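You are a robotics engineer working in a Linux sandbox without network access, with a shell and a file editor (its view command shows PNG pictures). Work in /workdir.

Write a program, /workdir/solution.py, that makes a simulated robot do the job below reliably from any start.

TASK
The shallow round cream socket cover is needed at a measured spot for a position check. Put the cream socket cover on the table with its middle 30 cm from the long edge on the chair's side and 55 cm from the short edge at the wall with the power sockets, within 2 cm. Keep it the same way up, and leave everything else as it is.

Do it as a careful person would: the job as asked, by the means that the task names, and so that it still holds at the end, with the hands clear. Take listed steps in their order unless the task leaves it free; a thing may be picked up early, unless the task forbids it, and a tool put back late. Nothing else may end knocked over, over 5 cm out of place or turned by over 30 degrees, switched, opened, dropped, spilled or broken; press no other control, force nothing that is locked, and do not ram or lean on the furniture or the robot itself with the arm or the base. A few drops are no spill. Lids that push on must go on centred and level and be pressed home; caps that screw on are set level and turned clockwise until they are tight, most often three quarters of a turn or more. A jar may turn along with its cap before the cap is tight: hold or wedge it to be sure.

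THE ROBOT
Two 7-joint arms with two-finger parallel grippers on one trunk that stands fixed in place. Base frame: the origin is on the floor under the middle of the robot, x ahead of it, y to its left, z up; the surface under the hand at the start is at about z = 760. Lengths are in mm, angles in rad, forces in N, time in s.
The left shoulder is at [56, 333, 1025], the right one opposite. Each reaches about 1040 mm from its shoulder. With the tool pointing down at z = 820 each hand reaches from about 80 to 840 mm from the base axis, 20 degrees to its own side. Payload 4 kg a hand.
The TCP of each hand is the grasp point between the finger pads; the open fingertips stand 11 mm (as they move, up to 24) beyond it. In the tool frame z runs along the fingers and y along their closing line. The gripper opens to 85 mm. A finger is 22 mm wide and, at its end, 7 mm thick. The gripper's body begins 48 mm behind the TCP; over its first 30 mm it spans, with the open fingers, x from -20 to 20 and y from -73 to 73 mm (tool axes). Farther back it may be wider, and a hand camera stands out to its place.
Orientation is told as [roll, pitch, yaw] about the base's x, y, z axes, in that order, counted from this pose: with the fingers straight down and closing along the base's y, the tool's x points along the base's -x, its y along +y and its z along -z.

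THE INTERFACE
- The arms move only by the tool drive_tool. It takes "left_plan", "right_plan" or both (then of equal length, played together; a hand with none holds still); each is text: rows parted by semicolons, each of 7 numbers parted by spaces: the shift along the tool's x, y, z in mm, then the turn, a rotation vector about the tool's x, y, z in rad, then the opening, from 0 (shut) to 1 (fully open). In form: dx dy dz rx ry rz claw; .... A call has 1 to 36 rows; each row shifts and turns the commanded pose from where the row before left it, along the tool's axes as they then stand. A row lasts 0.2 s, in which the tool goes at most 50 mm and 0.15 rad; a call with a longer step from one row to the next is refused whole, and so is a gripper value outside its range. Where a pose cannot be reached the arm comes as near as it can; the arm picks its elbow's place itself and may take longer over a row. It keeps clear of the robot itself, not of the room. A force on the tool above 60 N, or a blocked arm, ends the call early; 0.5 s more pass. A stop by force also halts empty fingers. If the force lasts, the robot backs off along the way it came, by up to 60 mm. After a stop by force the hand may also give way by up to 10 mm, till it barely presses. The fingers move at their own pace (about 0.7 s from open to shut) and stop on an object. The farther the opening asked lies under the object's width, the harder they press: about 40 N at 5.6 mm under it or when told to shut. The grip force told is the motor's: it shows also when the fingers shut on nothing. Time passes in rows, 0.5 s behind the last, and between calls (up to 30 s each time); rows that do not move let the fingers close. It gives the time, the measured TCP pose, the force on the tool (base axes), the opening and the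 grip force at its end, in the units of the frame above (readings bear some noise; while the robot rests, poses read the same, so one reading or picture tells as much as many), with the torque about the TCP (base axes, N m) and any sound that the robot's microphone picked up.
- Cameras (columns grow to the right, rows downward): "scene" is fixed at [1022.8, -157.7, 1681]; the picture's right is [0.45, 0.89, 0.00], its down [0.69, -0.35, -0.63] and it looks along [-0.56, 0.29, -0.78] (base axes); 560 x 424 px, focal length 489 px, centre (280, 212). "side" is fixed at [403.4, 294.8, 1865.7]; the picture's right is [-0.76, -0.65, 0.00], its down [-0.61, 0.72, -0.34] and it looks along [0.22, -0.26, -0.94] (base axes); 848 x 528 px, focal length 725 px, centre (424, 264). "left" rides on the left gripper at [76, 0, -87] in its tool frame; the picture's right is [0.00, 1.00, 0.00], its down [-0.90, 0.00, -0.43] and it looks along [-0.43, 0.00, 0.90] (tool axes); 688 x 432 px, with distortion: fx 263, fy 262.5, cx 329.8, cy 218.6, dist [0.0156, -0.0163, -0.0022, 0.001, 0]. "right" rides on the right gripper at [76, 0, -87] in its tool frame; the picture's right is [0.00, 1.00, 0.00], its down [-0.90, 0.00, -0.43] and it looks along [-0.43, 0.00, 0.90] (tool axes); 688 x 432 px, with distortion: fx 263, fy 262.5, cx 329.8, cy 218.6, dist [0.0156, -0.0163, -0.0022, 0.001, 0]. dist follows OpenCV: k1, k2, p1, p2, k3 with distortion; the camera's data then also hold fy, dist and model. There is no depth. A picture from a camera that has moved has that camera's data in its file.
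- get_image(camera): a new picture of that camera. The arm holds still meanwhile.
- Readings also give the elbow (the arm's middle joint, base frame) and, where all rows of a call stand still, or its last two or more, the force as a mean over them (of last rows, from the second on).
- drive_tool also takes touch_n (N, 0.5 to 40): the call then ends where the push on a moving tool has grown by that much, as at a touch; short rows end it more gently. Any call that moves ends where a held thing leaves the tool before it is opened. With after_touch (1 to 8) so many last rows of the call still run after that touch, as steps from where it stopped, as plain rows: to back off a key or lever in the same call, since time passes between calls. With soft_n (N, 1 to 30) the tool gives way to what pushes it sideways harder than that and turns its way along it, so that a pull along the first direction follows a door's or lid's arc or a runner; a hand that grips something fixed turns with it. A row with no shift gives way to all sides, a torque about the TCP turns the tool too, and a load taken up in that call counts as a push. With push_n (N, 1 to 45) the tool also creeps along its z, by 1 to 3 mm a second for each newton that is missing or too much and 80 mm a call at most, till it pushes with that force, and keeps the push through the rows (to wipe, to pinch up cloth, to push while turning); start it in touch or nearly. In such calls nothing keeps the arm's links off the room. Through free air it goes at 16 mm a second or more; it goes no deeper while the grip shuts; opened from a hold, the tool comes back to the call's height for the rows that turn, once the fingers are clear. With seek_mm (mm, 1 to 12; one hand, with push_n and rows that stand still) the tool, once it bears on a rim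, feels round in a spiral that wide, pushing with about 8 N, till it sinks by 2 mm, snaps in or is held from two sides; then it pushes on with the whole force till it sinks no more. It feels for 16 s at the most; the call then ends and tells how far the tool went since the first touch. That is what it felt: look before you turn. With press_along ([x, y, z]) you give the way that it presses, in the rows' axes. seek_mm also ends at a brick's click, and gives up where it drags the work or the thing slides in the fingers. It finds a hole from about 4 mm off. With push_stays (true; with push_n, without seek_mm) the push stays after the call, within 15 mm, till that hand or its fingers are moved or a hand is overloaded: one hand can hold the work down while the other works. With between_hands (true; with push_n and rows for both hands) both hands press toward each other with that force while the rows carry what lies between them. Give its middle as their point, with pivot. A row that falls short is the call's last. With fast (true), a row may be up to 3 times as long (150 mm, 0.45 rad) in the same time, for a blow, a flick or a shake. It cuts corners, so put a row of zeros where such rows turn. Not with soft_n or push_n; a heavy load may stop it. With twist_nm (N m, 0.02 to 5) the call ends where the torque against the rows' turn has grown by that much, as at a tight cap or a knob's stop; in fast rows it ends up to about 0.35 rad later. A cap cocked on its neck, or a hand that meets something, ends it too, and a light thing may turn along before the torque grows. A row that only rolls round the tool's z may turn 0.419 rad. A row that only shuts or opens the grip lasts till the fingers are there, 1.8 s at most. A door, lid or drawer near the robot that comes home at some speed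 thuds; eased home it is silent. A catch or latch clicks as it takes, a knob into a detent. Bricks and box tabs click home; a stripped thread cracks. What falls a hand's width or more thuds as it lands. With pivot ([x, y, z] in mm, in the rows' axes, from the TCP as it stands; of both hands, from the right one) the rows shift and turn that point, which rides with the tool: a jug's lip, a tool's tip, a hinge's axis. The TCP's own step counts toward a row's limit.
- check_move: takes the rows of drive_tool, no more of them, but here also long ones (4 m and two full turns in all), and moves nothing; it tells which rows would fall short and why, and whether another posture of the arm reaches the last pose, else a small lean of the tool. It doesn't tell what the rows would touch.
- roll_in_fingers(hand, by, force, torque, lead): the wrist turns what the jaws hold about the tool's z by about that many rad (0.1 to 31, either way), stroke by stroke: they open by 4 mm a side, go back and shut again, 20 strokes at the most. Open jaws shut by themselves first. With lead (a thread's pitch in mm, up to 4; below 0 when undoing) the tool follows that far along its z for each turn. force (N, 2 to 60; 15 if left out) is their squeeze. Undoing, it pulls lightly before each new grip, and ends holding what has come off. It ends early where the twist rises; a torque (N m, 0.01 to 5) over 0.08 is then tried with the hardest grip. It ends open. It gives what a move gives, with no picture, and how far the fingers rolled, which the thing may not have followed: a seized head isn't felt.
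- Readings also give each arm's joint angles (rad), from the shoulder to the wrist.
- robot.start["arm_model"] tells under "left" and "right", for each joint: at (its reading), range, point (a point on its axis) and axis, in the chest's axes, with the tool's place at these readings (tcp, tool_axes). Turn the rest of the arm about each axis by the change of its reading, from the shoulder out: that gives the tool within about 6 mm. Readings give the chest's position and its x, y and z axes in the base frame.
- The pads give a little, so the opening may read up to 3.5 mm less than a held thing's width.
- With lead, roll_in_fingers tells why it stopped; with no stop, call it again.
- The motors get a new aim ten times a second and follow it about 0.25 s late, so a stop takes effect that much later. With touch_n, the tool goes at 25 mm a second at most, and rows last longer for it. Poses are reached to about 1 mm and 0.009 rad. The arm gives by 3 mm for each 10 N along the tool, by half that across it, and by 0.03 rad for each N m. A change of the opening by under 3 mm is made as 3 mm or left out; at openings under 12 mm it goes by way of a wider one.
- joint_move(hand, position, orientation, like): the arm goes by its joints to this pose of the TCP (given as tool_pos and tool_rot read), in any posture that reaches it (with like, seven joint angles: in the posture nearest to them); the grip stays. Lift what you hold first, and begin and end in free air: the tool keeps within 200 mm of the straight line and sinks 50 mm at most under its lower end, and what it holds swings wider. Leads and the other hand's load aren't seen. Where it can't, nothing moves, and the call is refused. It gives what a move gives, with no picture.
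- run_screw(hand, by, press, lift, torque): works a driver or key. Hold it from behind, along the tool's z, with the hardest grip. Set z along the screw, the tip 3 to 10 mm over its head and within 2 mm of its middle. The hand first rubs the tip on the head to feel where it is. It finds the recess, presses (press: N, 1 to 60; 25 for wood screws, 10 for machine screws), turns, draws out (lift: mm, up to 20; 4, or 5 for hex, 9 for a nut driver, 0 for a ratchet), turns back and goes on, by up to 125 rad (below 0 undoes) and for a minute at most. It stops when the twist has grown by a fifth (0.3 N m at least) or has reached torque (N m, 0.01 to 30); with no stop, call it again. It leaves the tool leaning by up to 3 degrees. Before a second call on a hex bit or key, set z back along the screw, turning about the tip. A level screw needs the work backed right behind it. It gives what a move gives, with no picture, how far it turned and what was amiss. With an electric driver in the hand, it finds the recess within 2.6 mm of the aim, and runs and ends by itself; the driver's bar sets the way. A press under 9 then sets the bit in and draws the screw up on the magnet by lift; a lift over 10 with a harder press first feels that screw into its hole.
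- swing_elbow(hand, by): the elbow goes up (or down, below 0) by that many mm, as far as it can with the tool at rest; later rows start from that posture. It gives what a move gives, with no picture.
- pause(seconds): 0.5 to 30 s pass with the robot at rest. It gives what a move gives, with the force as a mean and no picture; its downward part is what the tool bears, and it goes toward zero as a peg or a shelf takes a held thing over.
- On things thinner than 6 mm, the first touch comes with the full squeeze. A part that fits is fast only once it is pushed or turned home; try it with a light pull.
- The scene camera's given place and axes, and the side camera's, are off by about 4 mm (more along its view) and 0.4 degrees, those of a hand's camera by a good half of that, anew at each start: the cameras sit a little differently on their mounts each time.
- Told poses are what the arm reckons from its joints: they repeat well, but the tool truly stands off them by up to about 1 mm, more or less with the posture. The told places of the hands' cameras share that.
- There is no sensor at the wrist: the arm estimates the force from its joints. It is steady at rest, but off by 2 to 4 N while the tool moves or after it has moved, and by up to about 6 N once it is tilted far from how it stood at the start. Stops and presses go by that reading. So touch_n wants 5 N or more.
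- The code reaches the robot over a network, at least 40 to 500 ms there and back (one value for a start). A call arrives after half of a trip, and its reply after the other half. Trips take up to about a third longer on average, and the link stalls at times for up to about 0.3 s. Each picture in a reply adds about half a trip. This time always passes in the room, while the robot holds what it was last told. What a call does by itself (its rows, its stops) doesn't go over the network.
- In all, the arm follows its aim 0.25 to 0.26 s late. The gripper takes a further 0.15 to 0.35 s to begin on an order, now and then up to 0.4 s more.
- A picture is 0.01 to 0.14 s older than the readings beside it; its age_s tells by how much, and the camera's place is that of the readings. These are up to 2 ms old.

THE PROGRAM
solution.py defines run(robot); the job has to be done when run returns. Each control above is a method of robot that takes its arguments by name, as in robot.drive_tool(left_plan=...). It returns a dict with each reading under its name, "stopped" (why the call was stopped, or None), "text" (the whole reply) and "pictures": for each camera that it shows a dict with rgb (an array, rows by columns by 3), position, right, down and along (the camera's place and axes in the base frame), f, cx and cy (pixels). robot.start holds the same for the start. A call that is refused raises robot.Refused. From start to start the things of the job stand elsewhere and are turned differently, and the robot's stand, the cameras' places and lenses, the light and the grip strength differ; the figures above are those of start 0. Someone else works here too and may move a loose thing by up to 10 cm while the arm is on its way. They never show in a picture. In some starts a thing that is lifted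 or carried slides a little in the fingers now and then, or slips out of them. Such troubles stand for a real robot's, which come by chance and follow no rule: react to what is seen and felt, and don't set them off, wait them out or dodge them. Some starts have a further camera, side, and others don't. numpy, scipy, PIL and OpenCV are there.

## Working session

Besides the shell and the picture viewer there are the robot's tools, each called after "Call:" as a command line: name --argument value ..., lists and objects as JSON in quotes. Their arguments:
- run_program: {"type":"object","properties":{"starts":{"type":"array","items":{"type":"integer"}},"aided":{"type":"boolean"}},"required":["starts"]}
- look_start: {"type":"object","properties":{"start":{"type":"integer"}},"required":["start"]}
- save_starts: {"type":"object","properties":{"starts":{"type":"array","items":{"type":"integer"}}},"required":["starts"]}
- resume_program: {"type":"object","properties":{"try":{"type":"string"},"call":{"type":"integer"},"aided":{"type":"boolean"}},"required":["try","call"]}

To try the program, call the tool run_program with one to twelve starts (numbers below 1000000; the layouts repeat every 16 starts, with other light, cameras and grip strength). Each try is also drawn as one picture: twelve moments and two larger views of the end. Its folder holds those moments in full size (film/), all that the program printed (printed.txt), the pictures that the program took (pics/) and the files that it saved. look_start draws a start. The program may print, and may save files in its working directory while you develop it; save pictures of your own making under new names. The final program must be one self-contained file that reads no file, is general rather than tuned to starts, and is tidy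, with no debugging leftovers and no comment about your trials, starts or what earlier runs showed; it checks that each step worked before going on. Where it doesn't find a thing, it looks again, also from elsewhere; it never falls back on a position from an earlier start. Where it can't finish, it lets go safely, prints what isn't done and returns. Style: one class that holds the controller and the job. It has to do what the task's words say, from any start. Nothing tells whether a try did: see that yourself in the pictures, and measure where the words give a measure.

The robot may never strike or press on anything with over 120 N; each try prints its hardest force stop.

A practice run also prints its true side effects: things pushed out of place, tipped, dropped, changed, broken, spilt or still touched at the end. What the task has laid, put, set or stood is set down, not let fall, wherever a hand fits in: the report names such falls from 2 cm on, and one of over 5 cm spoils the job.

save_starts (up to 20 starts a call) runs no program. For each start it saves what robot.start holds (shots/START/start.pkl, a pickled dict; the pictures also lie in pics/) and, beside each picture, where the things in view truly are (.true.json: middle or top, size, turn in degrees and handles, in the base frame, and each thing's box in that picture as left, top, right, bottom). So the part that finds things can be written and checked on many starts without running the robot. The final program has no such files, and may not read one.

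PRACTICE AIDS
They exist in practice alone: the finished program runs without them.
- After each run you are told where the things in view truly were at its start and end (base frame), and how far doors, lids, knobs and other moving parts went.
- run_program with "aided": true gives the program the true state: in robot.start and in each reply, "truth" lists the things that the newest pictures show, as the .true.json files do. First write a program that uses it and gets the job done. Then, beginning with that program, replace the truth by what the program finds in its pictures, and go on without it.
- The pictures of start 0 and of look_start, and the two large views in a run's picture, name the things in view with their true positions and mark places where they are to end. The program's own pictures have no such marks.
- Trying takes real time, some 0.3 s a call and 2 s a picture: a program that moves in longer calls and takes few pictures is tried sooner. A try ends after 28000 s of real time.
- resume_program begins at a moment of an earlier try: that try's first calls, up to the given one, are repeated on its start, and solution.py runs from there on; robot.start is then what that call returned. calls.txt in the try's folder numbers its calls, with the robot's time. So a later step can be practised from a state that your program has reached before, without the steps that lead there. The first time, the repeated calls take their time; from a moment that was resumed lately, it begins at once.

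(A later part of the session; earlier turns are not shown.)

```bash
cd /workdir && cmp dev/core.py solution.py && wc -l solution.py && cat solution.py
```

```text
598 solution.py
"""Put the cream socket cover 30 cm from the table's near edge and 55 cm from its wall edge.

The hand cameras measure the two edges, find the cover and map what else is on the table.
The cover is carried round the other things, over bare wood. Where one arm cannot reach the
whole way, it sets the cover down and the other arm takes it on.
Lengths are in mm and angles in rad, in the base frame unless said otherwise.
"""
import cv2
import numpy as np
from scipy import ndimage, sparse
from scipy.sparse.csgraph import dijkstra
from scipy.spatial.transform import Rotation

# The job.
TABLE = 760.0
FROM_EDGES = np.array([300.0, 550.0])
TOLERANCE, TOLERANCE_AFTER_CORRECTING = 8.0, 13.0
ATTEMPTS = 16

# The cover: a barrel, as (height, radius), with two pin holes in its recessed floor.
PROFILE = np.array([(3, 25.5), (7, 27.7), (12, 28.5), (17, 27.7), (22, 25.5), (26, 23.0)])
WAIST, RADIUS = 12.0, 28.5
RIM_RADII = np.array([21.0, 23.0, 25.0])
CIRCLE = np.array([(np.cos(turn), np.sin(turn)) for turn in np.radians(np.arange(0, 360, 5))])
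HOLE_HEIGHT, HOLE_RADIUS, HOLE_ANGLE = 14.0, 13.2, 0.88

# The robot. Hand shapes are spheres (x, y, z, radius) in the tool frame.
SIDES = {"left": 1, "right": -1}
UPPER_ARM, FOREARM, WRIST_TO_TCP = 421.0, 314.0, 309.0
FINGERS = [(x, s * y, z, r) for s in (-1, 1)
           for x, y, z, r in ((-6, 42, 12, 6), (6, 42, 12, 6), (0, 42, -5, 11), (0, 48, -25, 15))]
PALM = [(0, -53, -55, 20), (0, 53, -55, 20), (76, -20, -87, 22), (76, 20, -87, 22),
        (0, 0, -100, 42), (0, 0, -170, 45), (0, 0, -240, 45)]
FINGER_ROW = 255
OPEN, AJAR, SHUT = 1.0, 0.88, 0.0

# Ways of looking, holding and carrying.
LOOK_LEAN, LOOK_Z, PARK_Z = np.radians(25), 1010.0, 1080.0
LEANS = np.radians([0, 10, 20, 30, 40])
HEADINGS = np.radians(np.arange(-150, 151, 7.5))
GRIP_Z = TABLE + WAIST
CARRY, LOW, HOVER, HIGH = 30.0, 45.0, 85.0, 205.0
UP = np.array([0.0, 0.0, 1.0])

# The map.
CELL = 5.0
LEVELS = np.arange(0.0, 91.0, 6.0)
LAYERS = np.arange(0.0, 301.0, 10.0)
CHAIR_HEIGHT = 240.0


class CoverJob:
    """Drives the two arms and does the job."""

    def __init__(self, robot):
        self.robot = robot
        self.state = robot.start
        chest, axes = (np.array(robot.start[key]) for key in ("chest position", "chest axes"))
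        self.shoulder = {hand: chest + robot.start["arm_model"][hand]["point"][1] @ axes
                         for hand in SIDES}
        self.reach = dict.fromkeys(SIDES, 712.0)
        self.views = []
        self.normals = self.corner = self.goal = self.cover = None
        self.holder = None

    # ------------------------------------------------------------------ the job

    def run(self):
        try:
            for hand in SIDES:
                self.unfold(hand)
            self.find_table()
            self.search()
            self.survey()
            self.deliver()
        except (RuntimeError, self.robot.Refused) as problem:
            print(f"Not done: the cover is not confirmed at its spot, because {problem}.")
            self.withdraw()

    def find_table(self):
        """Find the table's corner, from elsewhere if need be, and measure it from close by."""
        for hand in SIDES:
            self.look(hand)
        spots = [(520, -300), (620, -480), (450, -480)]
        while not self.measure_table():
            if not spots:
                raise RuntimeError("the table's edges cannot be seen")
            self.look_down("right", spots.pop(0))
        self.look_down("right", self.corner + (130, 260))
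        self.park("right")
        self.measure_table()

    def search(self):
        """Find the cover from the parked hands, or else from all over the table."""
        for hand in SIDES:
            self.park(hand)
            if self.update_cover(self.look(hand)):
                return
        for hand, side in SIDES.items():
            for x, y in ((720, 330), (800, 150), (650, 50), (480, 150), (550, 380), (750, 520)):
                found = self.update_cover(self.look_down(hand, (x, max(side * y, self.corner[1] + 260))))
                if found:
                    break
            self.park(hand)
            if found:
                return
        raise RuntimeError("it cannot be seen standing the right way up")

    def survey(self):
        """Look straight down on the stretch of table between the cover and the goal."""
        low, high = sorted((self.goal[1], self.cover[1]))
        stations = np.linspace(low - 60, high + 60, int((high - low + 120) / 230) + 2)
        near, far = self.corner[0] + 90, max(self.goal[0], self.cover[0])
        for hand, side in SIDES.items():
            own = sorted((y for y in stations if (y > 0) == (side > 0)), key=abs)
            for spot in [(far, y) for y in own[::-1]] + [(near, y) for y in own]:
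                self.look_down(hand, spot)
            self.park(hand)
        self.measure_table()
        print(f"Table corner {self.corner.round()}, goal {self.goal.round()}, cover {self.cover.round()}.")

    def deliver(self):
        """Move the cover, leg by leg, until it is seen at the goal with the hands clear."""
        for _ in range(ATTEMPTS):
            correcting = np.linalg.norm(self.cover - self.goal) < 2 * TOLERANCE
            hand, lean, way = self.plan_leg()
            if self.pick_up(hand, lean, *way[0]):
                self.carry(hand, lean, way)
            self.let_go(hand)
            self.find_again(hand)
            tolerance = TOLERANCE_AFTER_CORRECTING if correcting else TOLERANCE
            if np.linalg.norm(self.cover - self.goal) < tolerance and self.confirm(hand):
                return
            print(f"The cover is at {self.cover.round()}.")
        raise RuntimeError(f"it was still off after {ATTEMPTS} attempts")

    def find_again(self, hand):
        """Find the cover near where it was: from where the hand is, then from above, then anywhere."""
        seen = self.update_cover(self.look(hand), self.cover)
        self.rise(hand, HIGH)
        for shift in ((-40, 0), (-100, 60)):
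            seen = seen or self.update_cover(self.look_down(hand, self.cover + shift), self.cover)
        if not seen:
            self.park(hand)
            self.search()

    def confirm(self, hand):
        """Clear the hand away and see that the cover has stayed where it was put."""
        placed = self.cover
        seen = self.update_cover(self.look_down(hand, placed - (60, 0)), placed)
        self.park(hand)
        if not seen:
            self.search()
        if np.linalg.norm(self.cover - placed) > 15:
            return False
        edge, wall = self.normals @ (placed - self.corner)
        print(f"Done: the cover stands {edge:.0f} mm from the long edge and {wall:.0f} mm from the short edge.")
        return True

    def pick_up(self, hand, lean, point, heading):
        """Close in on the cover, checking its place on the way, and grip it. True if it is held."""
        for other in SIDES:
            if other != hand:
                self.park(other)
        sightings = 0
        for height in (HIGH, HOVER, LOW):
            position, axes = self.grip_pose(np.append(self.cover, GRIP_Z + height), heading, lean)
            if height == HIGH:
                self.travel(hand, self.within_reach(hand, position, axes), axes, AJAR)
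            elif self.drive(hand, [(position, axes)], AJAR, stride=height / 2):
                print("The hand was stopped on its way down.")
                return False
            sightings += self.update_cover(self.look(hand), self.cover)
            if np.linalg.norm(self.cover - point[:2]) > 12 or (height != HIGH and not sightings):
                print("The cover is not where it was.")
                return False
        position, axes = self.grip_pose(np.append(self.cover, GRIP_Z), heading, lean)
        touched = self.drive(hand, [(position, axes)], AJAR, touch_n=8)
        if np.linalg.norm(self.pose(hand)[0] - position) > 5:
            print("The fingers touched something." if touched else "The arm fell short.")
            self.reach[hand] -= 0 if touched else 10
            return False
        aimed = self.cover
        if self.update_cover(self.look(hand), aimed) and np.linalg.norm(self.cover - aimed) > 6:
            print("The cover is not between the fingers.")
            return False
        self.set_claw(hand, SHUT)
        if not self.holds(hand):
            print("The grip missed the cover.")
            return False
        self.holder = hand
        return True

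    def carry(self, hand, lean, way):
        """Lift the cover, take it along the way and set it down, unless it is lost first."""
        poses = [self.grip_pose(point, heading, lean) for point, heading in way]
        position, axes = self.pose(hand)
        poses[0] = (np.append(position[:2], poses[0][0][2]), axes)
        stopped = self.drive(hand, poses[:1], SHUT, stride=15)
        if not stopped and self.holds(hand):
            stopped = self.drive(hand, poses[1:], SHUT, stride=25)
        position, axes = self.pose(hand)
        self.cover = (position + axes @ self.contact(lean))[:2]
        if stopped:
            print(f"The carry ended early: {stopped}")
        if not self.holds(hand):
            print("The cover slipped out.")
            self.holder = None
            return
        if not stopped:
            self.drive(hand, [(poses[-1][0] - 15 * UP, poses[-1][1])], SHUT, stride=15)
            position = poses[-1][0]
        self.set_down(hand, position[:2])

    def set_down(self, hand, xy):
        """Lower the held cover until the table bears it."""
        axes = self.pose(hand)[1]
        rest = GRIP_Z - (axes @ self.contact(np.arccos(min(1.0, -axes[2, 2]))))[2]
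        for touch in (6, 9, 12):
            self.drive(hand, [(np.append(xy, rest - 3), axes)], SHUT, touch_n=touch)
            if self.pose(hand)[0][2] < rest + 6 or not self.holds(hand):
                break
        self.holder = None

    def let_go(self, hand):
        self.set_claw(hand, AJAR)
        self.rise(hand, HOVER)

    def withdraw(self):
        """Put down what is held and lift both hands clear."""
        for hand in SIDES:
            try:
                if self.holder == hand:
                    self.set_down(hand, self.pose(hand)[0][:2])
                self.let_go(hand)
                self.rise(hand, HIGH)
            except (RuntimeError, self.robot.Refused) as problem:
                print(f"The {hand} hand could not be cleared: {problem}.")

    # ------------------------------------------------------------------ moving

    @staticmethod
    def attitude(heading, lean):
        """Tool axes with the fingers leaning toward a heading, and the camera on that side."""
        return Rotation.from_euler("ZYX", [heading, -lean, np.pi]).as_matrix()

    @staticmethod
    def contact(lean):
        """Where in the tool frame the cover's waist lies when the fingertips just clear the table."""
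        return np.array([-8 * np.sin(lean), 0.0, 9 + 4 * np.sin(lean)])

    def grip_pose(self, point, heading, lean):
        axes = self.attitude(heading, lean)
        return point - axes @ self.contact(lean), axes

    def pose(self, hand):
        turn = Rotation.from_euler("xyz", self.state[f"{hand}_tool_rot"]).as_matrix()
        return np.array(self.state[f"{hand}_tool_pos"]), turn * (-1, 1, -1)

    def holds(self, hand):
        return -9 < self.state[f"{hand}_gripper_width"] - 2 * RADIUS < 3

    def within_reach(self, hand, position, axes):
        """The position, drawn level toward the shoulder as far as the arm's length requires."""
        wrist = position - WRIST_TO_TCP * axes[:, 2] - self.shoulder[hand]
        span = np.sqrt(self.reach[hand] ** 2 - wrist[2] ** 2)
        excess = max(0.0, 1 - span / np.linalg.norm(wrist[:2]))
        return position - excess * np.append(wrist[:2], 0)

    def drive(self, hand, poses, claw, stride=45.0, **options):
        """Go straight from pose to pose. Returns why the move was stopped, or None."""
        position, axes = self.pose(hand)
        rows = []
        for goal, goal_axes in poses:
            turn = Rotation.from_matrix(axes.T @ goal_axes).as_rotvec()
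            count = int(max(np.linalg.norm(goal - position) / stride, np.linalg.norm(turn) / 0.14)) + 1
            for _ in range(count):
                row = [*(axes.T @ (goal - position) / count), *(turn / count), claw]
                rows.append(" ".join(f"{value:.4f}" for value in row))
                axes = axes @ Rotation.from_rotvec(turn / count).as_matrix()
            position = goal
        for first in range(0, len(rows), 36):
            plan = {f"{hand}_plan": ";".join(rows[first:first + 36])}
            self.state = self.robot.drive_tool(**plan, **options)
            if self.state["stopped"]:
                return self.state["stopped"]
        return None

    def travel(self, hand, position, axes, claw=OPEN):
        """Move the empty hand through free air."""
        stopped = self.drive(hand, [(position, axes)], claw)
        if stopped:
            raise RuntimeError(f"the {hand} arm was stopped ({stopped})")

    def set_claw(self, hand, claw):
        self.state = self.robot.drive_tool(**{f"{hand}_plan": f"0 0 0 0 0 0 {claw}"})

    def rise(self, hand, height):
        """Bring the open hand up to a height over the gripping level, if it is below that."""
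        position, axes = self.pose(hand)
        if position[2] < GRIP_Z + height:
            position[2] = GRIP_Z + height + 10
            if height > HOVER:
                position = self.within_reach(hand, position, axes)
            self.travel(hand, position, axes, AJAR)

    def park_pose(self, hand):
        return np.array([520.0, 440.0 * SIDES[hand], PARK_Z]), self.attitude(0, LOOK_LEAN)

    def park(self, hand):
        position, axes = self.park_pose(hand)
        if np.linalg.norm(self.pose(hand)[0] - position) > 10:
            self.travel(hand, position, axes)

    def unfold(self, hand):
        """Rise and park, rolling the camera to the outer side the way the wrist has room for."""
        position, axes = self.pose(hand)
        self.travel(hand, np.append(position[:2], max(position[2], PARK_Z)), axes)
        position, goal_axes = self.park_pose(hand)
        if axes[:, 0] @ goal_axes[:, 0] < 0:
            model = self.robot.start["arm_model"][hand]
            sense = np.sign(np.dot(model["axis"][6], model["tool_axes"][2]) * model["at"][6])
            self.travel(hand, position, axes @ Rotation.from_euler("z", -sense * np.pi / 2).as_matrix())
        self.travel(hand, position, goal_axes)

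    # ------------------------------------------------------------------ seeing

    def look(self, hand):
        """Take a picture and add its layers: colour against the table's, bare wood, pale things."""
        view = dict(self.robot.get_image(camera=hand)["pictures"][hand], cover=self.cover)
        self.views.append(self.add_layers(view))
< truncated lines 334-346 >
...ess < 0.55) & (red > 80)
        if table.sum() < 500:
            table = red > 0
        warmth, redness = warmth - np.median(warmth[table]), redness - np.median(redness[table])
        light = green / np.median(green[table])
        wood = (warmth > -0.27) & (warmth < 0.6) & (np.abs(redness - 0.2 * warmth) < 0.13) & (light > 0.42)
        wood = cv2.morphologyEx(wood.astype(np.uint8), cv2.MORPH_OPEN,
                                cv2.getStructuringElement(cv2.MORPH_ELLIPSE, (7, 7)))
        pale = (np.clip((-warmth - 0.15) / 0.25, 0, 1) * np.clip((light - 0.4) / 0.15, 0, 1)
                * (warmth > -1.1) * (redness > -0.45))
        view.update(wood=wood.astype(np.float32), pale=pale, warmth=warmth, grey=np.log(rgb.mean(2)),
                    tint=(red - blue) / max(1.0, np.median((red - blue)[table])))
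        return view

    @staticmethod
    def project(view, xy, height):
        """Pixel columns and rows of points at a height over the table; NaN outside the lens's field."""
        z = np.broadcast_to(TABLE + height, xy.shape[:-1])
        rays = np.concatenate([xy, z[..., None]], -1) - view["position"]
        depth = rays @ view["along"]
        depth = np.where(depth > 1, depth, np.nan)
        x, y = rays @ view["right"] / depth, rays @ view["down"] / depth
        k1, k2, p1, p2, k3 = view["dist"]
        r2 = x * x + y * y
        gain = np.where(r2 < 3, 1 + r2 * (k1 + r2 * (k2 + r2 * k3)), np.nan)
        return (view["cx"] - 0.5 + view["f"] * (x * gain + 2 * p1 * x * y + p2 * (r2 + 2 * x * x)),
                view["cy"] - 0.5 + view["fy"] * (y * gain + p1 * (r2 + 2 * y * y) + 2 * p2 * x * y))

    def sample(self, view, layer, xy, height, outside=0.0):
        maps = (np.nan_to_num(m, nan=-9).astype(np.float32) for m in self.project(view, xy, height))
        return cv2.remap(layer, *maps, cv2.INTER_LINEAR, borderValue=outside)

    @staticmethod
    def lattice(low, high, step):
        return np.stack(np.meshgrid(*(np.arange(a, b, step) for a, b in zip(low, high)), indexing="ij"), -1)

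    def field_of(self, view):
        """A millimetre lattice over the part of the table that a view shows well."""
        eye = np.asarray(view["position"])
        span = 1.25 * (eye[2] - TABLE)
        return self.lattice(eye[:2] - span, eye[:2] + span, 1.0)

    def edge_points(self, view):
        """Where the wood begins, scanning away from the robot and scanning away from the wall."""
        grid = self.field_of(view)
        tint = self.sample(view, view["tint"], grid, 0, np.nan)
        wood = self.sample(view, view["wood"], grid, 0)
        found = []
        for axis in (0, 1):
            step = 5 * np.nan_to_num(ndimage.gaussian_filter(tint, 2, order=(1 - axis, axis)))
            behind = np.roll(ndimage.uniform_filter1d(wood, 20, axis), -16, axis)
            peak = (step > 0.15) & (step == ndimage.maximum_filter1d(step, 21, axis)) & (behind > 0.9)
            found.append(grid[peak])
        return found

    @staticmethod
    def best_line(points, normal):
        """The points on the best-filled line with this normal."""
        if not len(points):
            return points
        offsets = points @ normal
        ordered = np.sort(offsets)
        counts = np.searchsorted(ordered, ordered + 6) - np.arange(len(ordered))
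        return points[np.abs(offsets - ordered[counts.argmax()] - 3) < 6]

    def measure_table(self):
        """Fit the near edge and, square to it, the wall edge, and set the goal. True if both are seen."""
        for view in self.views:
            if "edges" not in view:
                view["edges"] = self.edge_points(view)
        near, wall = (np.vstack([view["edges"][axis] for view in self.views]) for axis in (0, 1))
        angles = np.radians(np.arange(-15, 15, 0.5))
        near = max((self.best_line(near, (np.cos(angle), np.sin(angle))) for angle in angles), key=len)
        if len(near) < 300:
            return False
        angle = -np.arctan(np.polyfit(near[:, 1], near[:, 0], 1)[0])
        normals = np.array([[np.cos(angle), np.sin(angle)], [-np.sin(angle), np.cos(angle)]])
        wall = self.best_line(wall[wall[:, 1] < self.shoulder["right"][1]], normals[1])
        if len(wall) < 250:
            return False
        self.normals = normals
        self.corner = [near.mean(0) @ normals[0], wall.mean(0) @ normals[1]] @ normals
        self.goal = self.corner + FROM_EDGES @ normals
        return True

    def pin_holes(self, view, grid):
        """How clearly two dark dots lie about each lattice point as the pin holes do about the middle."""
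        grey = self.sample(view, view["grey"], grid, HOLE_HEIGHT)
        xx, yy, xy = (ndimage.gaussian_filter(grey, 1.7, order=order) for order in ((2, 0), (0, 2), (1, 1)))
        dots = 1.7 ** 2 * ((xx + yy) / 2 - np.hypot((xx - yy) / 2, xy))
        dots = cv2.dilate(dots, np.ones((3, 3), np.uint8))
        score = np.zeros_like(dots)
        for turn in np.radians(np.arange(0, 360, 8)):
            pair = (np.roll(dots, (round(HOLE_RADIUS * np.cos(a)), round(HOLE_RADIUS * np.sin(a))), (0, 1))
                    for a in (turn - HOLE_ANGLE, turn + HOLE_ANGLE))
            score = np.maximum(score, np.minimum(*pair))
        return score

    def fit_outline(self, view, middle):
        """Fit the barrel's silhouette. Returns its middle and the share of the outline that agrees."""
        eye = np.asarray(view["position"])
        terms = np.c_[CIRCLE, np.ones(len(CIRCLE))]
        scale = (eye[2] - TABLE - WAIST) / (eye[2] - TABLE - PROFILE[:, 0])
        radii = PROFILE[:, 1] * scale
        for band in (7, 4, 4):
            centres = eye[:2] + np.outer(scale, middle - eye[:2])
            outermost = np.argmax(CIRCLE @ centres.T + radii, 1)
            offsets = np.arange(-band - 1.5, band + 1.6, 0.5)
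            rays = centres[outermost, None] + (radii[outermost, None] + offsets)[..., None] * CIRCLE[:, None]
            warmth, grey = (self.sample(view, view[key], rays, WAIST, np.nan) for key in ("warmth", "grey"))
            step = np.nan_to_num(warmth[:, 6:] - warmth[:, :-6] + 0.3 * np.clip(grey[:, :-6] - grey[:, 6:], 0, 0.3))
            miss = offsets[3:-3][step.argmax(1)]
            clear = (step.max(1) > 0.06) & (np.abs(miss) < band)
            if clear.sum() < 20:
                return middle, 0.0
            weights = clear * 1.0
            for _ in range(8):
                fit = np.linalg.lstsq(terms * weights[:, None], miss * weights, rcond=None)[0]
                errors = miss - terms @ fit
                weights = clear / (1 + (errors / 1.5) ** 2)
            middle = middle + fit[:2]
        return middle, np.mean(clear & (np.abs(errors) < 1.5)) * (abs(fit[2]) < 2.5)

    def update_cover(self, view, near=None):
        """Look for a pale disc with pin holes and the cover's outline; keep its place if there is one."""
        grid = self.field_of(view) if near is None else self.lattice(near - 170, near + 170, 1.0)
        pale = self.sample(view, view["pale"], grid, WAIST)
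        radius = np.hypot(*np.mgrid[-40:41, -40:41])
        disc, ring = (cv2.filter2D(pale, -1, mask / mask.sum())
                      for mask in (radius < 25, (radius > 33) & (radius < 40)))
        score = np.minimum(self.pin_holes(view, grid) / 0.12, 1) * (disc - 0.5 * ring) * (disc > 0.6)
        peaks = (score > 0.15) & (score == ndimage.maximum_filter(score, 15))
        fits = [self.fit_outline(view, peak) for peak in grid[peaks][np.argsort(-score[peaks])[:20]]]
        cream = [fit for fit in fits
                 if self.sample(view, view["pale"], fit[0] + RIM_RADII[:, None, None] * CIRCLE, 20).mean() > 0.68]
        middle, agreement = max(cream, key=lambda fit: fit[1], default=(None, 0.0))
        if agreement < 0.66:
            return False
        self.cover = view["cover"] = middle
        return True

    # ------------------------------------------------------------------ planning

    def relief(self, grid):
        """Heights of all but the cover: space is empty where some view sees bare wood through it."""
        empty = np.zeros((len(LEVELS), *grid.shape[:2]), bool)
        blocked = np.zeros(empty.shape, int)
        for view in self.views:
            wood = view["wood"].copy()
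            if view["cover"] is not None:
                rim = view["cover"] + (RADIUS + 7) * CIRCLE
                outline = np.vstack([np.stack(self.project(view, rim, height), 1) for height in (0, 28)])
                if np.isfinite(outline).all():
                    cv2.fillConvexPoly(wood, cv2.convexHull(outline.astype(np.int32)), 1)
            votes = 2 * cv2.erode(wood, np.ones((5, 5), np.uint8)) - 1
            votes[FINGER_ROW:] = np.maximum(votes[FINGER_ROW:], 0)
            for index, level in enumerate(LEVELS):
                vote = self.sample(view, votes, grid, level)
                empty[index] |= vote > 0.5
                blocked[index] += vote < -0.5
        solid = ~np.logical_or.accumulate(empty) | (~empty & (blocked > 1))
        return (solid * (LEVELS + LEVELS[1])[:, None, None]).max(0)

    def find_route(self, grid, heights, on_table):
        """Grip points from the cover to the goal that keep wide of things and of the table's edges."""
        room = ndimage.distance_transform_edt((heights == 0) & on_table) * CELL - RADIUS
        toll = (1 + (40 / np.maximum(room, 2)) ** 2 + 1e5 * ~on_table).ravel()
        cells = np.arange(toll.size).reshape(heights.shape)
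        links = [(cells[1:], cells[:-1], 1), (cells[:, 1:], cells[:, :-1], 1),
                 (cells[1:, 1:], cells[:-1, :-1], 2 ** 0.5), (cells[1:, :-1], cells[:-1, 1:], 2 ** 0.5)]
        graph = sum(sparse.csr_matrix(((toll[a] + toll[b]).ravel() * length, (a.ravel(), b.ravel())),
                                      (toll.size, toll.size)) for a, b, length in links)
        spots = grid.reshape(-1, 2)
        cell, last = (np.linalg.norm(spots - end, axis=1).argmin() for end in (self.cover, self.goal))
        onward = dijkstra(graph, directed=False, indices=last, return_predecessors=True)[1]
        path = [self.cover]
        while cell != last:
            cell = onward[cell]
            path.append(spots[cell])
        path = np.pad(path + [self.goal], ((12, 12), (0, 0)), "reflect", reflect_type="odd")
        path = ndimage.gaussian_filter1d(path, 3, axis=0)[12:-12]
        run = np.append(0, np.cumsum(np.linalg.norm(np.diff(path, axis=0), axis=1)))
        marks = np.linspace(0, run[-1], int(run[-1] / 20) + 2)
        route = np.stack([np.interp(marks, run, path[:, axis]) for axis in (0, 1)], 1)
        under = [heights.ravel()[np.linalg.norm(spots - spot, axis=1) < RADIUS].max(initial=0) for spot in route]
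        return np.c_[route, GRIP_Z + CARRY + ndimage.maximum_filter1d(under, 3)]

    def pose_costs(self, hand, lean, points, grid, gaps):
        """For each grip point and heading: how crowded the hand is and how awkward the arm."""
        axes = np.array([self.attitude(heading, lean) for heading in HEADINGS])
        tcp = points[:, None] - axes @ self.contact(lean)
        spheres = np.array(FINGERS + PALM, float)
        centres = tcp[:, :, None] + np.einsum("hij,sj->hsi", axes, spheres[:, :3])
        index = (centres - (*grid[0, 0], TABLE)) / (CELL, CELL, LAYERS[1])
        gap = ndimage.map_coordinates(gaps, np.moveaxis(index, -1, 0), order=1, mode="nearest") - spheres[:, 3]
        crowding = (np.maximum(25 - gap, 0) / 10) ** 2 @ ([1.0] * len(FINGERS) + [0.3] * len(PALM))

        wrist = tcp - WRIST_TO_TCP * axes[:, :, 2] - self.shoulder[hand]
        length = np.linalg.norm(wrist, axis=-1)
        swivel = HEADINGS - np.arctan2(wrist[..., 1], wrist[..., 0])
        forearm_dip = (np.arccos(np.clip((length ** 2 + FOREARM ** 2 - UPPER_ARM ** 2) / (2 * length * FOREARM), -1, 1))
                       - np.arcsin(wrist[..., 2] / length))
        wrist_bend = np.arctan2(np.cos(lean), np.sin(lean) * np.cos(swivel)) - forearm_dip
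        awkward = (np.maximum(0.35 - wrist_bend, 0) / 0.1) ** 2 + 0.1 * swivel ** 2 + 2 * lean ** 2
        hovering = np.linalg.norm(wrist + (GRIP_Z + HOVER - points[:, 2, None, None]) * UP, axis=-1)
        possible = (hovering < self.reach[hand]) & (length > 300) & (np.abs(swivel) < 1.9)
        return np.where(possible, crowding + awkward, np.inf)

    @staticmethod
    def sweep(carrying, handling):
        """Least cost of arriving at each point and heading, turning by one heading a point at most."""
        totals = [handling[0]]
        for cost in carrying[1:]:
            before = np.pad(totals[-1], 1, constant_values=np.inf)
            totals.append(cost + np.minimum(before[1:-1], np.minimum(before[:-2], before[2:]) + 0.1))
        return np.array(totals)

    def plan_leg(self):
        """Choose the hand, its lean and its way, as (grip point, heading), to the goal or to a hand-over."""
        grid = self.lattice(self.corner + (-150, -20), self.corner + (700, 1600), CELL)
        inside = ((grid - self.corner) @ self.normals.T).min(-1)
        heights = np.where(inside > 15, self.relief(grid), 0)
        route = self.find_route(grid, heights, inside > 0)
        solid = np.where(inside < -15, CHAIR_HEIGHT, heights)[..., None] > LAYERS
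        spacing = (CELL, CELL, LAYERS[1])
        gaps = ndimage.distance_transform_edt(~solid, spacing) - ndimage.distance_transform_edt(solid, spacing)

        resting = np.c_[route[:, :2], np.full(len(route), GRIP_Z)]
        over_things = route[:, 2, None] > GRIP_Z + CARRY
        legs, remainder = {}, np.full(len(route), np.inf)
        for hand in SIDES:
            for lean in LEANS:
                carrying = self.pose_costs(hand, lean, route, grid, gaps)
                handling = 10 * self.pose_costs(hand, lean, resting, grid, gaps) + 1e4 * over_things
                legs[hand, lean] = self.sweep(carrying, handling), handling
                second_leg = self.sweep(carrying[::-1], handling[::-1])[::-1] + handling
                remainder = np.minimum(remainder, second_leg.min(1))
        remainder = np.minimum(remainder + 40, 1e5 * np.arange(len(route), 0, -1))
        remainder[0], remainder[-1] = np.inf, 0
        costs = {leg: totals + handling + remainder[:, None] for leg, (totals, handling) in legs.items()}
        hand, lean = min(costs, key=lambda leg: costs[leg].min())
        if not np.isfinite(costs[hand, lean].min()):
            raise RuntimeError("neither hand can reach it")

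        end, choice = np.unravel_index(costs[hand, lean].argmin(), costs[hand, lean].shape)
        choices = [choice]
        for totals in legs[hand, lean][0][end - 1::-1]:
            change = np.abs(np.arange(len(HEADINGS)) - choices[0])
            choices.insert(0, np.where(change <= 1, totals + 0.1 * change, np.inf).argmin())
        print(f"The {hand} hand takes the cover to {route[end, :2].round()}.")
        return hand, lean, list(zip(route, HEADINGS[choices]))


def run(robot):
    CoverJob(robot).run()
```

Call:
run_program --starts '[32,33,34,35,36,37]'

```text
start 32: the program ran to its end; ended at 126 s after 81 calls; force stops 0; side effects: none; picture: runs/010_start32/film.png
truly, at the start (base frame, mm): 
truly, at the end (base frame, mm): socket cover middle [658.0, -173.0, 775.0], turned 84.0 degrees; oak table top [818.0, 120.0, 760.0], turned 0.0 degrees; clear light bulb middle [492.0, -418.0, 787.0], turned 90.0 degrees; blackened light bulb middle [725.0, -403.0, 856.0], turned 90.0 degrees; amber light bulb middle [492.0, -352.0, 787.0], turned 90.0 degrees; spare bulb tray middle [490.0, -385.0, 775.0], turned 0.0 degrees; test lamp plug middle [570.0, -713.0, 894.0], turned -180.0 degrees; ceiling canopy middle [545.0, 260.0, 782.0], turned 146.0 degrees; test lamp cord middle [617.0, -585.0, 778.0]; brass lamp holder cap middle [575.0, 218.0, 804.0], turned 35.0 degrees; test lamp switch middle [730.0, -333.0, 804.0], turned to -22.0 degrees (shut -22.0, open 22.0); test lamp middle [725.0, -375.0, 795.0], turned 90.0 degrees; brass lamp holder middle [575.0, 218.0, 780.0], turned 35.0 degrees; bell lamp holder cap middle [523.0, 183.0, 804.0], turned 50.0 degrees; brown lamp holder cap middle [572.0, 178.0, 805.0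], turned -160.0 degrees; magnifying glass middle [520.0, 655.0, 769.0], turned 165.0 degrees
truly, parts that move: test lamp switch turns from -22 (shut) to 22 (open) degrees: -22 at the start, -22 to -22 on the way, -22 at the end; black connector turns from -70 (shut) to 70 (open) degrees: -0 at the start, -0 to -0 on the way, -0 at the end; lot one bulb carton flap turns from 0 (shut) to 170 (open) degrees: 0 at the start, 0 to 0 on the way, 0 at the end; lot two bulb carton flap turns from 0 (shut) to 170 (open) degrees: 0 at the start, 0 to 0 on the way, 0 at the end; black connector lead second wire bend turns from -70 (shut) to 70 (open) degrees: -0 at the start, -0 to -0 on the way, -0 at the end; blue connector turns from -70 (shut) to 70 (open) degrees: -0 at the start, -0 to -0 on the way, -0 at the end; black connector lead first wire bend turns from -70 (shut) to 70 (open) degrees: -0 at the start, -0 to -0 on the way, -0 at the end; blue connector lead first wire bend turns from -70 (shut) to 70 (open) degrees: -0 at the start, -0 to -0 on the way, -0 at the end
Table corner [ 363. -721.], goal [ 662. -171.], cover [765. 316.].
The left hand takes the cover to [433. 250.].
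The cover is not where it was.
The cover is at [717. 344.].
The left hand takes the cover to [ 458. -204.].
The cover is at [438.  29.].
The right hand takes the cover to [ 662. -171.].
Done: the cover stands 296 mm from the long edge and 552 mm from the short edge.

start 33: the program ran to its end; ended at 125 s after 78 calls; force stops 0; side effects: none; picture: runs/010_start33/film.png
truly, at the start (base frame, mm): 
truly, at the end (base frame, mm): socket cover middle [758.0, -225.0, 775.0], turned -135.0 degrees; oak table top [918.0, 70.0, 760.0], turned 0.0 degrees; clear light bulb middle [592.0, -468.0, 787.0], turned 90.0 degrees; amber light bulb middle [592.0, -402.0, 787.0], turned 90.0 degrees; spare bulb tray middle [590.0, -435.0, 775.0], turned 0.0 degrees; magnifying glass middle [620.0, 605.0, 769.0], turned 165.0 degrees; blackened light bulb middle [825.0, -453.0, 856.0], turned 90.0 degrees; black connector middle [632.0, -202.0, 817.0], turned to -0.0 degrees (shut -70.0, open 70.0); test lamp plug middle [670.0, -763.0, 894.0], turned -180.0 degrees; ceiling canopy middle [645.0, 210.0, 782.0], turned 146.0 degrees; black connector lead second wire bend middle [639.0, -155.0, 824.0], turned to -0.0 degrees (shut -70.0, open 70.0); test lamp cord middle [717.0, -635.0, 778.0]; test lamp switch middle [830.0, -383.0, 804.0], turned to -22.0 degrees (shut -22.0, open 22.0); brass lamp holder cap middle [675.0, 168.0, 804.0], turned 35.0 degrees; black connector lead first wire bend middle [643.0, -122.0, 826.0], turned to -0.0 degrees (shut -70.0, open 70.0); bell lamp holder cap middle [623.0, 133.0, 804.0], turned 50.0 degrees
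truly, parts that move: black connector turns from -70 (shut) to 70 (open) degrees: -0 at the start, -0 to -0 on the way, -0 at the end; black connector lead second wire bend turns from -70 (shut) to 70 (open) degrees: -0 at the start, -0 to -0 on the way, -0 at the end; test lamp switch turns from -22 (shut) to 22 (open) degrees: -22 at the start, -22 to -22 on the way, -22 at the end; black connector lead first wire bend turns from -70 (shut) to 70 (open) degrees: -0 at the start, -0 to -0 on the way, -0 at the end; lot one bulb carton flap turns from 0 (shut) to 170 (open) degrees: 0 at the start, 0 to 0 on the way, 0 at the end; lot two bulb carton flap turns from 0 (shut) to 170 (open) degrees: 0 at the start, 0 to 0 on the way, 0 at the end; blue connector turns from -70 (shut) to 70 (open) degrees: -0 at the start, -0 to -0 on the way, -0 at the end; blue connector lead first wire bend turns from -70 (shut) to 70 (open) degrees: -0 at the start, -0 to -0 on the way, -0 at the end
Table corner [ 455. -774.], goal [ 758. -225.], cover [745. 255.].
The left hand takes the cover to [ 527. -136.].
The cover is at [ 527. -135.].
The right hand takes the cover to [ 758. -225.].
The cover is not where it was.
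The cover is at [ 537. -190.].
The right hand takes the cover to [ 758. -225.].
Done: the cover stands 298 mm from the long edge and 550 mm from the short edge.

start 34: the program ran to its end; ended at 113 s after 82 calls; force stops 0; side effects: none; picture: runs/010_start34/film.png
truly, at the start (base frame, mm): 
truly, at the end (base frame, mm): socket cover middle [758.0, -278.0, 775.0], turned -70.0 degrees; oak table top [918.0, 20.0, 760.0], turned 0.0 degrees; amber light bulb middle [592.0, -452.0, 787.0], turned 90.0 degrees; clear light bulb middle [592.0, -518.0, 787.0], turned 90.0 degrees; spare bulb tray middle [590.0, -485.0, 775.0], turned 0.0 degrees; black connector middle [632.0, -252.0, 817.0], turned to -0.0 degrees (shut -70.0, open 70.0); magnifying glass middle [620.0, 555.0, 769.0], turned 165.0 degrees; black connector lead second wire bend middle [639.0, -205.0, 824.0], turned to -0.0 degrees (shut -70.0, open 70.0); blackened light bulb middle [825.0, -503.0, 856.0], turned 90.0 degrees; black connector lead first wire bend middle [643.0, -172.0, 826.0], turned to -0.0 degrees (shut -70.0, open 70.0); blue connector middle [647.0, -157.0, 836.0], turned to -0.0 degrees (shut -70.0, open 70.0); test lamp switch middle [830.0, -433.0, 804.0], turned to -22.0 degrees (shut -22.0, open 22.0); long-lead lamp holder middle [645.0, -161.0, 793.0], turned 15.0 degrees; sleeve lamp holder middle [610.0, -141.0, 793.0], turned 88.0 degrees; ceiling canopy middle [645.0, 160.0, 782.0], turned 146.0 degrees; test lamp middle [825.0, -475.0, 795.0], turned 90.0 degrees
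truly, parts that move: black connector turns from -70 (shut) to 70 (open) degrees: -0 at the start, -0 to -0 on the way, -0 at the end; black connector lead second wire bend turns from -70 (shut) to 70 (open) degrees: -0 at the start, -0 to -0 on the way, -0 at the end; black connector lead first wire bend turns from -70 (shut) to 70 (open) degrees: -0 at the start, -0 to -0 on the way, -0 at the end; blue connector turns from -70 (shut) to 70 (open) degrees: -0 at the start, -0 to -0 on the way, -0 at the end; test lamp switch turns from -22 (shut) to 22 (open) degrees: -22 at the start, -22 to -22 on the way, -22 at the end; blue connector lead first wire bend turns from -70 (shut) to 70 (open) degrees: -0 at the start, -0 to -0 on the way, -0 at the end; lot one bulb carton flap turns from 0 (shut) to 170 (open) degrees: 0 at the start, 0 to 0 on the way, 0 at the end; lot two bulb carton flap turns from 0 (shut) to 170 (open) degrees: 0 at the start, 0 to 0 on the way, 0 at the end
Table corner [ 458. -827.], goal [ 758. -277.], cover [790. 233.].
The left hand takes the cover to [543. 216.].
The grip missed the cover.
The cover is at [740. 209.].
The left hand takes the cover to [544. 218.].
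The cover is at [544. 217.].
The right hand takes the cover to [ 758. -277.].
Done: the cover stands 300 mm from the long edge and 549 mm from the short edge.

start 35: the program ran to its end; ended at 104 s after 68 calls; force stops 0; side effects: none; picture: runs/010_start35/film.png
truly, at the start (base frame, mm): 
truly, at the end (base frame, mm): socket cover middle [710.0, -230.0, 775.0], turned 24.0 degrees; oak table top [868.0, 70.0, 760.0], turned 0.0 degrees; clear light bulb middle [542.0, -468.0, 787.0], turned 90.0 degrees; amber light bulb middle [542.0, -402.0, 787.0], turned 90.0 degrees; spare bulb tray middle [540.0, -435.0, 775.0], turned 0.0 degrees; blackened light bulb middle [775.0, -453.0, 856.0], turned 90.0 degrees; magnifying glass middle [570.0, 605.0, 769.0], turned 165.0 degrees; black connector middle [582.0, -202.0, 817.0], turned to -0.0 degrees (shut -70.0, open 70.0); test lamp plug middle [620.0, -763.0, 894.0], turned -180.0 degrees; ceiling canopy middle [595.0, 210.0, 782.0], turned 146.0 degrees; test lamp switch middle [780.0, -383.0, 804.0], turned to -22.0 degrees (shut -22.0, open 22.0); black connector lead second wire bend middle [589.0, -155.0, 824.0], turned to -0.0 degrees (shut -70.0, open 70.0); test lamp cord middle [667.0, -635.0, 778.0]; test lamp middle [775.0, -425.0, 795.0], turned 90.0 degrees; brass lamp holder cap middle [625.0, 168.0, 804.0], turned 35.0 degrees; black connector lead first wire bend middle [593.0, -122.0, 826.0], turned to -0.0 degrees (shut -70.0, open 70.0)
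truly, parts that move: black connector turns from -70 (shut) to 70 (open) degrees: -0 at the start, -0 to -0 on the way, -0 at the end; test lamp switch turns from -22 (shut) to 22 (open) degrees: -22 at the start, -22 to -22 on the way, -22 at the end; black connector lead second wire bend turns from -70 (shut) to 70 (open) degrees: -0 at the start, -0 to -0 on the way, -0 at the end; black connector lead first wire bend turns from -70 (shut) to 70 (open) degrees: -0 at the start, -0 to -0 on the way, -0 at the end; lot one bulb carton flap turns from 0 (shut) to 170 (open) degrees: 0 at the start, 0 to 0 on the way, 0 at the end; lot two bulb carton flap turns from 0 (shut) to 170 (open) degrees: 0 at the start, 0 to 0 on the way, 0 at the end; blue connector turns from -70 (shut) to 70 (open) degrees: -0 at the start, -0 to -0 on the way, -0 at the end; blue connector lead first wire bend turns from -70 (shut) to 70 (open) degrees: -0 at the start, -0 to -0 on the way, -0 at the end
Table corner [ 411. -781.], goal [ 709. -230.], cover [814. 269.].
The left hand takes the cover to [483. 215.].
The cover is at [480. 213.].
The right hand takes the cover to [ 709. -230.].
Done: the cover stands 301 mm from the long edge and 550 mm from the short edge.

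start 36: the program ran to its end; ended at 113 s after 79 calls; force stops 0; side effects: none; picture: runs/010_start36/film.png
truly, at the start (base frame, mm): 
truly, at the end (base frame, mm): socket cover middle [760.0, -226.0, 775.0], turned -147.0 degrees; oak table top [918.0, 70.0, 760.0], turned 0.0 degrees; clear light bulb middle [592.0, -468.0, 787.0], turned 90.0 degrees; amber light bulb middle [592.0, -402.0, 787.0], turned 90.0 degrees; spare bulb tray middle [590.0, -435.0, 775.0], turned 0.0 degrees; magnifying glass middle [620.0, 605.0, 769.0], turned 165.0 degrees; black connector middle [632.0, -202.0, 817.0], turned to -0.0 degrees (shut -70.0, open 70.0); blackened light bulb middle [825.0, -453.0, 856.0], turned 90.0 degrees; test lamp plug middle [670.0, -763.0, 894.0], turned -180.0 degrees; ceiling canopy middle [645.0, 210.0, 782.0], turned 146.0 degrees; black connector lead second wire bend middle [639.0, -155.0, 824.0], turned to -0.0 degrees (shut -70.0, open 70.0); test lamp cord middle [717.0, -635.0, 778.0]; test lamp switch middle [830.0, -383.0, 804.0], turned to -22.0 degrees (shut -22.0, open 22.0); brass lamp holder cap middle [675.0, 168.0, 804.0], turned 35.0 degrees; black connector lead first wire bend middle [643.0, -122.0, 826.0], turned to -0.0 degrees (shut -70.0, open 70.0); bell lamp holder cap middle [623.0, 133.0, 804.0], turned 50.0 degrees
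truly, parts that move: black connector turns from -70 (shut) to 70 (open) degrees: -0 at the start, -0 to -0 on the way, -0 at the end; black connector lead second wire bend turns from -70 (shut) to 70 (open) degrees: -0 at the start, -0 to -0 on the way, -0 at the end; test lamp switch turns from -22 (shut) to 22 (open) degrees: -22 at the start, -22 to -22 on the way, -22 at the end; black connector lead first wire bend turns from -70 (shut) to 70 (open) degrees: -0 at the start, -0 to -0 on the way, -0 at the end; lot one bulb carton flap turns from 0 (shut) to 170 (open) degrees: 0 at the start, 0 to 0 on the way, 0 at the end; lot two bulb carton flap turns from 0 (shut) to 170 (open) degrees: 0 at the start, 0 to 0 on the way, 0 at the end; blue connector turns from -70 (shut) to 70 (open) degrees: -0 at the start, -0 to -0 on the way, -0 at the end; blue connector lead first wire bend turns from -70 (shut) to 70 (open) degrees: -0 at the start, -0 to -0 on the way, -0 at the end
Table corner [ 458. -777.], goal [ 758. -227.], cover [800. 261.].
The left hand takes the cover to [534. 223.].
The cover is not where it was.
The cover is at [864. 258.].
The left hand takes the cover to [536. 234.].
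The cover is at [536. 235.].
The right hand takes the cover to [ 758. -227.].
Done: the cover stands 301 mm from the long edge and 548 mm from the short edge.

start 37: the program ran to its end; ended at 108 s after 68 calls; force stops 0; side effects: none; picture: runs/010_start37/film.png
truly, at the start (base frame, mm): 
truly, at the end (base frame, mm): socket cover middle [661.0, -228.0, 775.0], turned 171.0 degrees; oak table top [818.0, 70.0, 760.0], turned 0.0 degrees; clear light bulb middle [492.0, -468.0, 787.0], turned 90.0 degrees; amber light bulb middle [492.0, -402.0, 787.0], turned 90.0 degrees; blackened light bulb middle [725.0, -453.0, 856.0], turned 90.0 degrees; spare bulb tray middle [490.0, -435.0, 775.0], turned 0.0 degrees; test lamp switch middle [730.0, -383.0, 804.0], turned to -22.0 degrees (shut -22.0, open 22.0); black connector middle [532.0, -202.0, 817.0], turned to -0.0 degrees (shut -70.0, open 70.0); magnifying glass middle [520.0, 605.0, 769.0], turned 165.0 degrees; test lamp middle [725.0, -425.0, 795.0], turned 90.0 degrees; test lamp plug middle [570.0, -763.0, 894.0], turned -180.0 degrees; test lamp cord middle [617.0, -635.0, 778.0]; ceiling canopy middle [545.0, 210.0, 782.0], turned 146.0 degrees; black connector lead second wire bend middle [539.0, -155.0, 824.0], turned to -0.0 degrees (shut -70.0, open 70.0); brass lamp holder cap middle [575.0, 168.0, 804.0], turned 35.0 degrees; black connector lead first wire bend middle [543.0, -122.0, 826.0], turned to -0.0 degrees (shut -70.0, open 70.0)
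truly, parts that move: test lamp switch turns from -22 (shut) to 22 (open) degrees: -22 at the start, -22 to -22 on the way, -22 at the end; black connector turns from -70 (shut) to 70 (open) degrees: -0 at the start, -0 to -0 on the way, -0 at the end; black connector lead second wire bend turns from -70 (shut) to 70 (open) degrees: -0 at the start, -0 to -0 on the way, -0 at the end; black connector lead first wire bend turns from -70 (shut) to 70 (open) degrees: -0 at the start, -0 to -0 on the way, -0 at the end; lot one bulb carton flap turns from 0 (shut) to 170 (open) degrees: 0 at the start, 0 to 0 on the way, 0 at the end; lot two bulb carton flap turns from 0 (shut) to 170 (open) degrees: 0 at the start, 0 to 0 on the way, 0 at the end; blue connector turns from -70 (shut) to 70 (open) degrees: -0 at the start, -0 to -0 on the way, -0 at the end; blue connector lead first wire bend turns from -70 (shut) to 70 (open) degrees: -0 at the start, -0 to -0 on the way, -0 at the end
Table corner [ 355. -778.], goal [ 657. -230.], cover [644. 237.].
The left hand takes the cover to [435. 213.].
The cover is at [436. 213.].
The right hand takes the cover to [ 657. -230.].
Done: the cover stands 302 mm from the long edge and 550 mm from the short edge.
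```

```bash
cd /workdir && ls runs/010_start32 runs/010_start32/pics | head -80; cut -c1-220 runs/010_start32/calls.txt
```

```text
runs/010_start32:
calls.txt
film
film.png
pics
printed.txt
solution.py

runs/010_start32/pics:
000_left.json
000_left.png
000_right.json
000_right.png
000_scene.json
000_scene.png
000_side.json
000_side.png
009_left.json
009_left.png
010_right.json
010_right.png
012_right.json
012_right.png
014_left.json
014_left.png
017_left.json
017_left.png
019_left.json
019_left.png
021_left.json
021_left.png
024_left.json
024_left.png
028_right.json
028_right.png
030_right.json
030_right.png
033_right.json
033_right.png
035_right.json
035_right.png
040_left.json
040_left.png
042_left.json
042_left.png
044_left.json
044_left.png
048_left.json
048_left.png
052_left.json
052_left.png
054_left.json
054_left.png
056_left.json
056_left.png
059_left.json
059_left.png
072_left.json
072_left.png
077_right.json
077_right.png
080_right.json
080_right.png
082_right.json
082_right.png
084_right.json
084_right.png
094_right.json
094_right.png
098_right.json
098_right.png
1 1.4 s drive_tool
2 4.5 s drive_tool
3 7.7 s drive_tool
4 8.6 s drive_tool
5 11.8 s drive_tool
6 14.8 s drive_tool
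7 15.1 s get_image
8 15.4 s get_image
9 17.4 s drive_tool
10 17.6 s get_image
11 19.1 s drive_tool
12 19.5 s get_image
13 22.1 s drive_tool
14 22.3 s get_image
15 24.2 s drive_tool
16 24.4 s get_image
17 26.9 s drive_tool
18 27.1 s get_image
19 30.1 s drive_tool
20 30.3 s get_image
21 31.9 s drive_tool
22 34.8 s drive_tool
23 35.0 s get_image
24 37.0 s drive_tool
25 37.2 s get_image
26 40.3 s drive_tool
27 40.5 s get_image
28 42.5 s drive_tool
29 42.7 s get_image
30 45.5 s drive_tool
31 50.7 s drive_tool
32 51.0 s get_image
33 53.2 s drive_tool
34 53.4 s get_image
35 54.7 s drive_tool
36 54.9 s get_image
37 56.2 s drive_tool
38 57.1 s drive_tool
39 57.3 s get_image
40 59.5 s drive_tool
41 61.8 s drive_tool
42 62.0 s get_image
43 63.5 s drive_tool
44 63.7 s get_image
45 65.0 s drive_tool
46 65.3 s get_image
47 68.7 s drive_tool
48 68.9 s get_image
49 71.3 s drive_tool
50 72.4 s drive_tool
51 79.6 s drive_tool
52 80.5 s drive_tool
53 81.5 s drive_tool
54 82.4 s drive_tool
55 83.3 s drive_tool
56 84.2 s drive_tool
57 85.5 s drive_tool
58 87.4 s drive_tool
59 87.6 s get_image
60 89.1 s drive_tool
61 93.3 s drive_tool
62 97.0 s drive_tool
63 97.2 s get_image
64 99.4 s drive_tool
65 99.6 s get_image
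66 100.9 s drive_tool
67 101.2 s get_image
68 103.9 s drive_tool
69 104.1 s get_image
70 106.1 s drive_tool
71 107.2 s drive_tool
72 112.7 s drive_tool
73 113.6 s drive_tool
74 115.5 s drive_tool
75 116.8 s drive_tool
76 117.9 s drive_tool
77 118.2 s get_image
78 120.3 s drive_tool
79 122.8 s drive_tool
80 123.0 s get_image
81 125.5 s drive_tool
```

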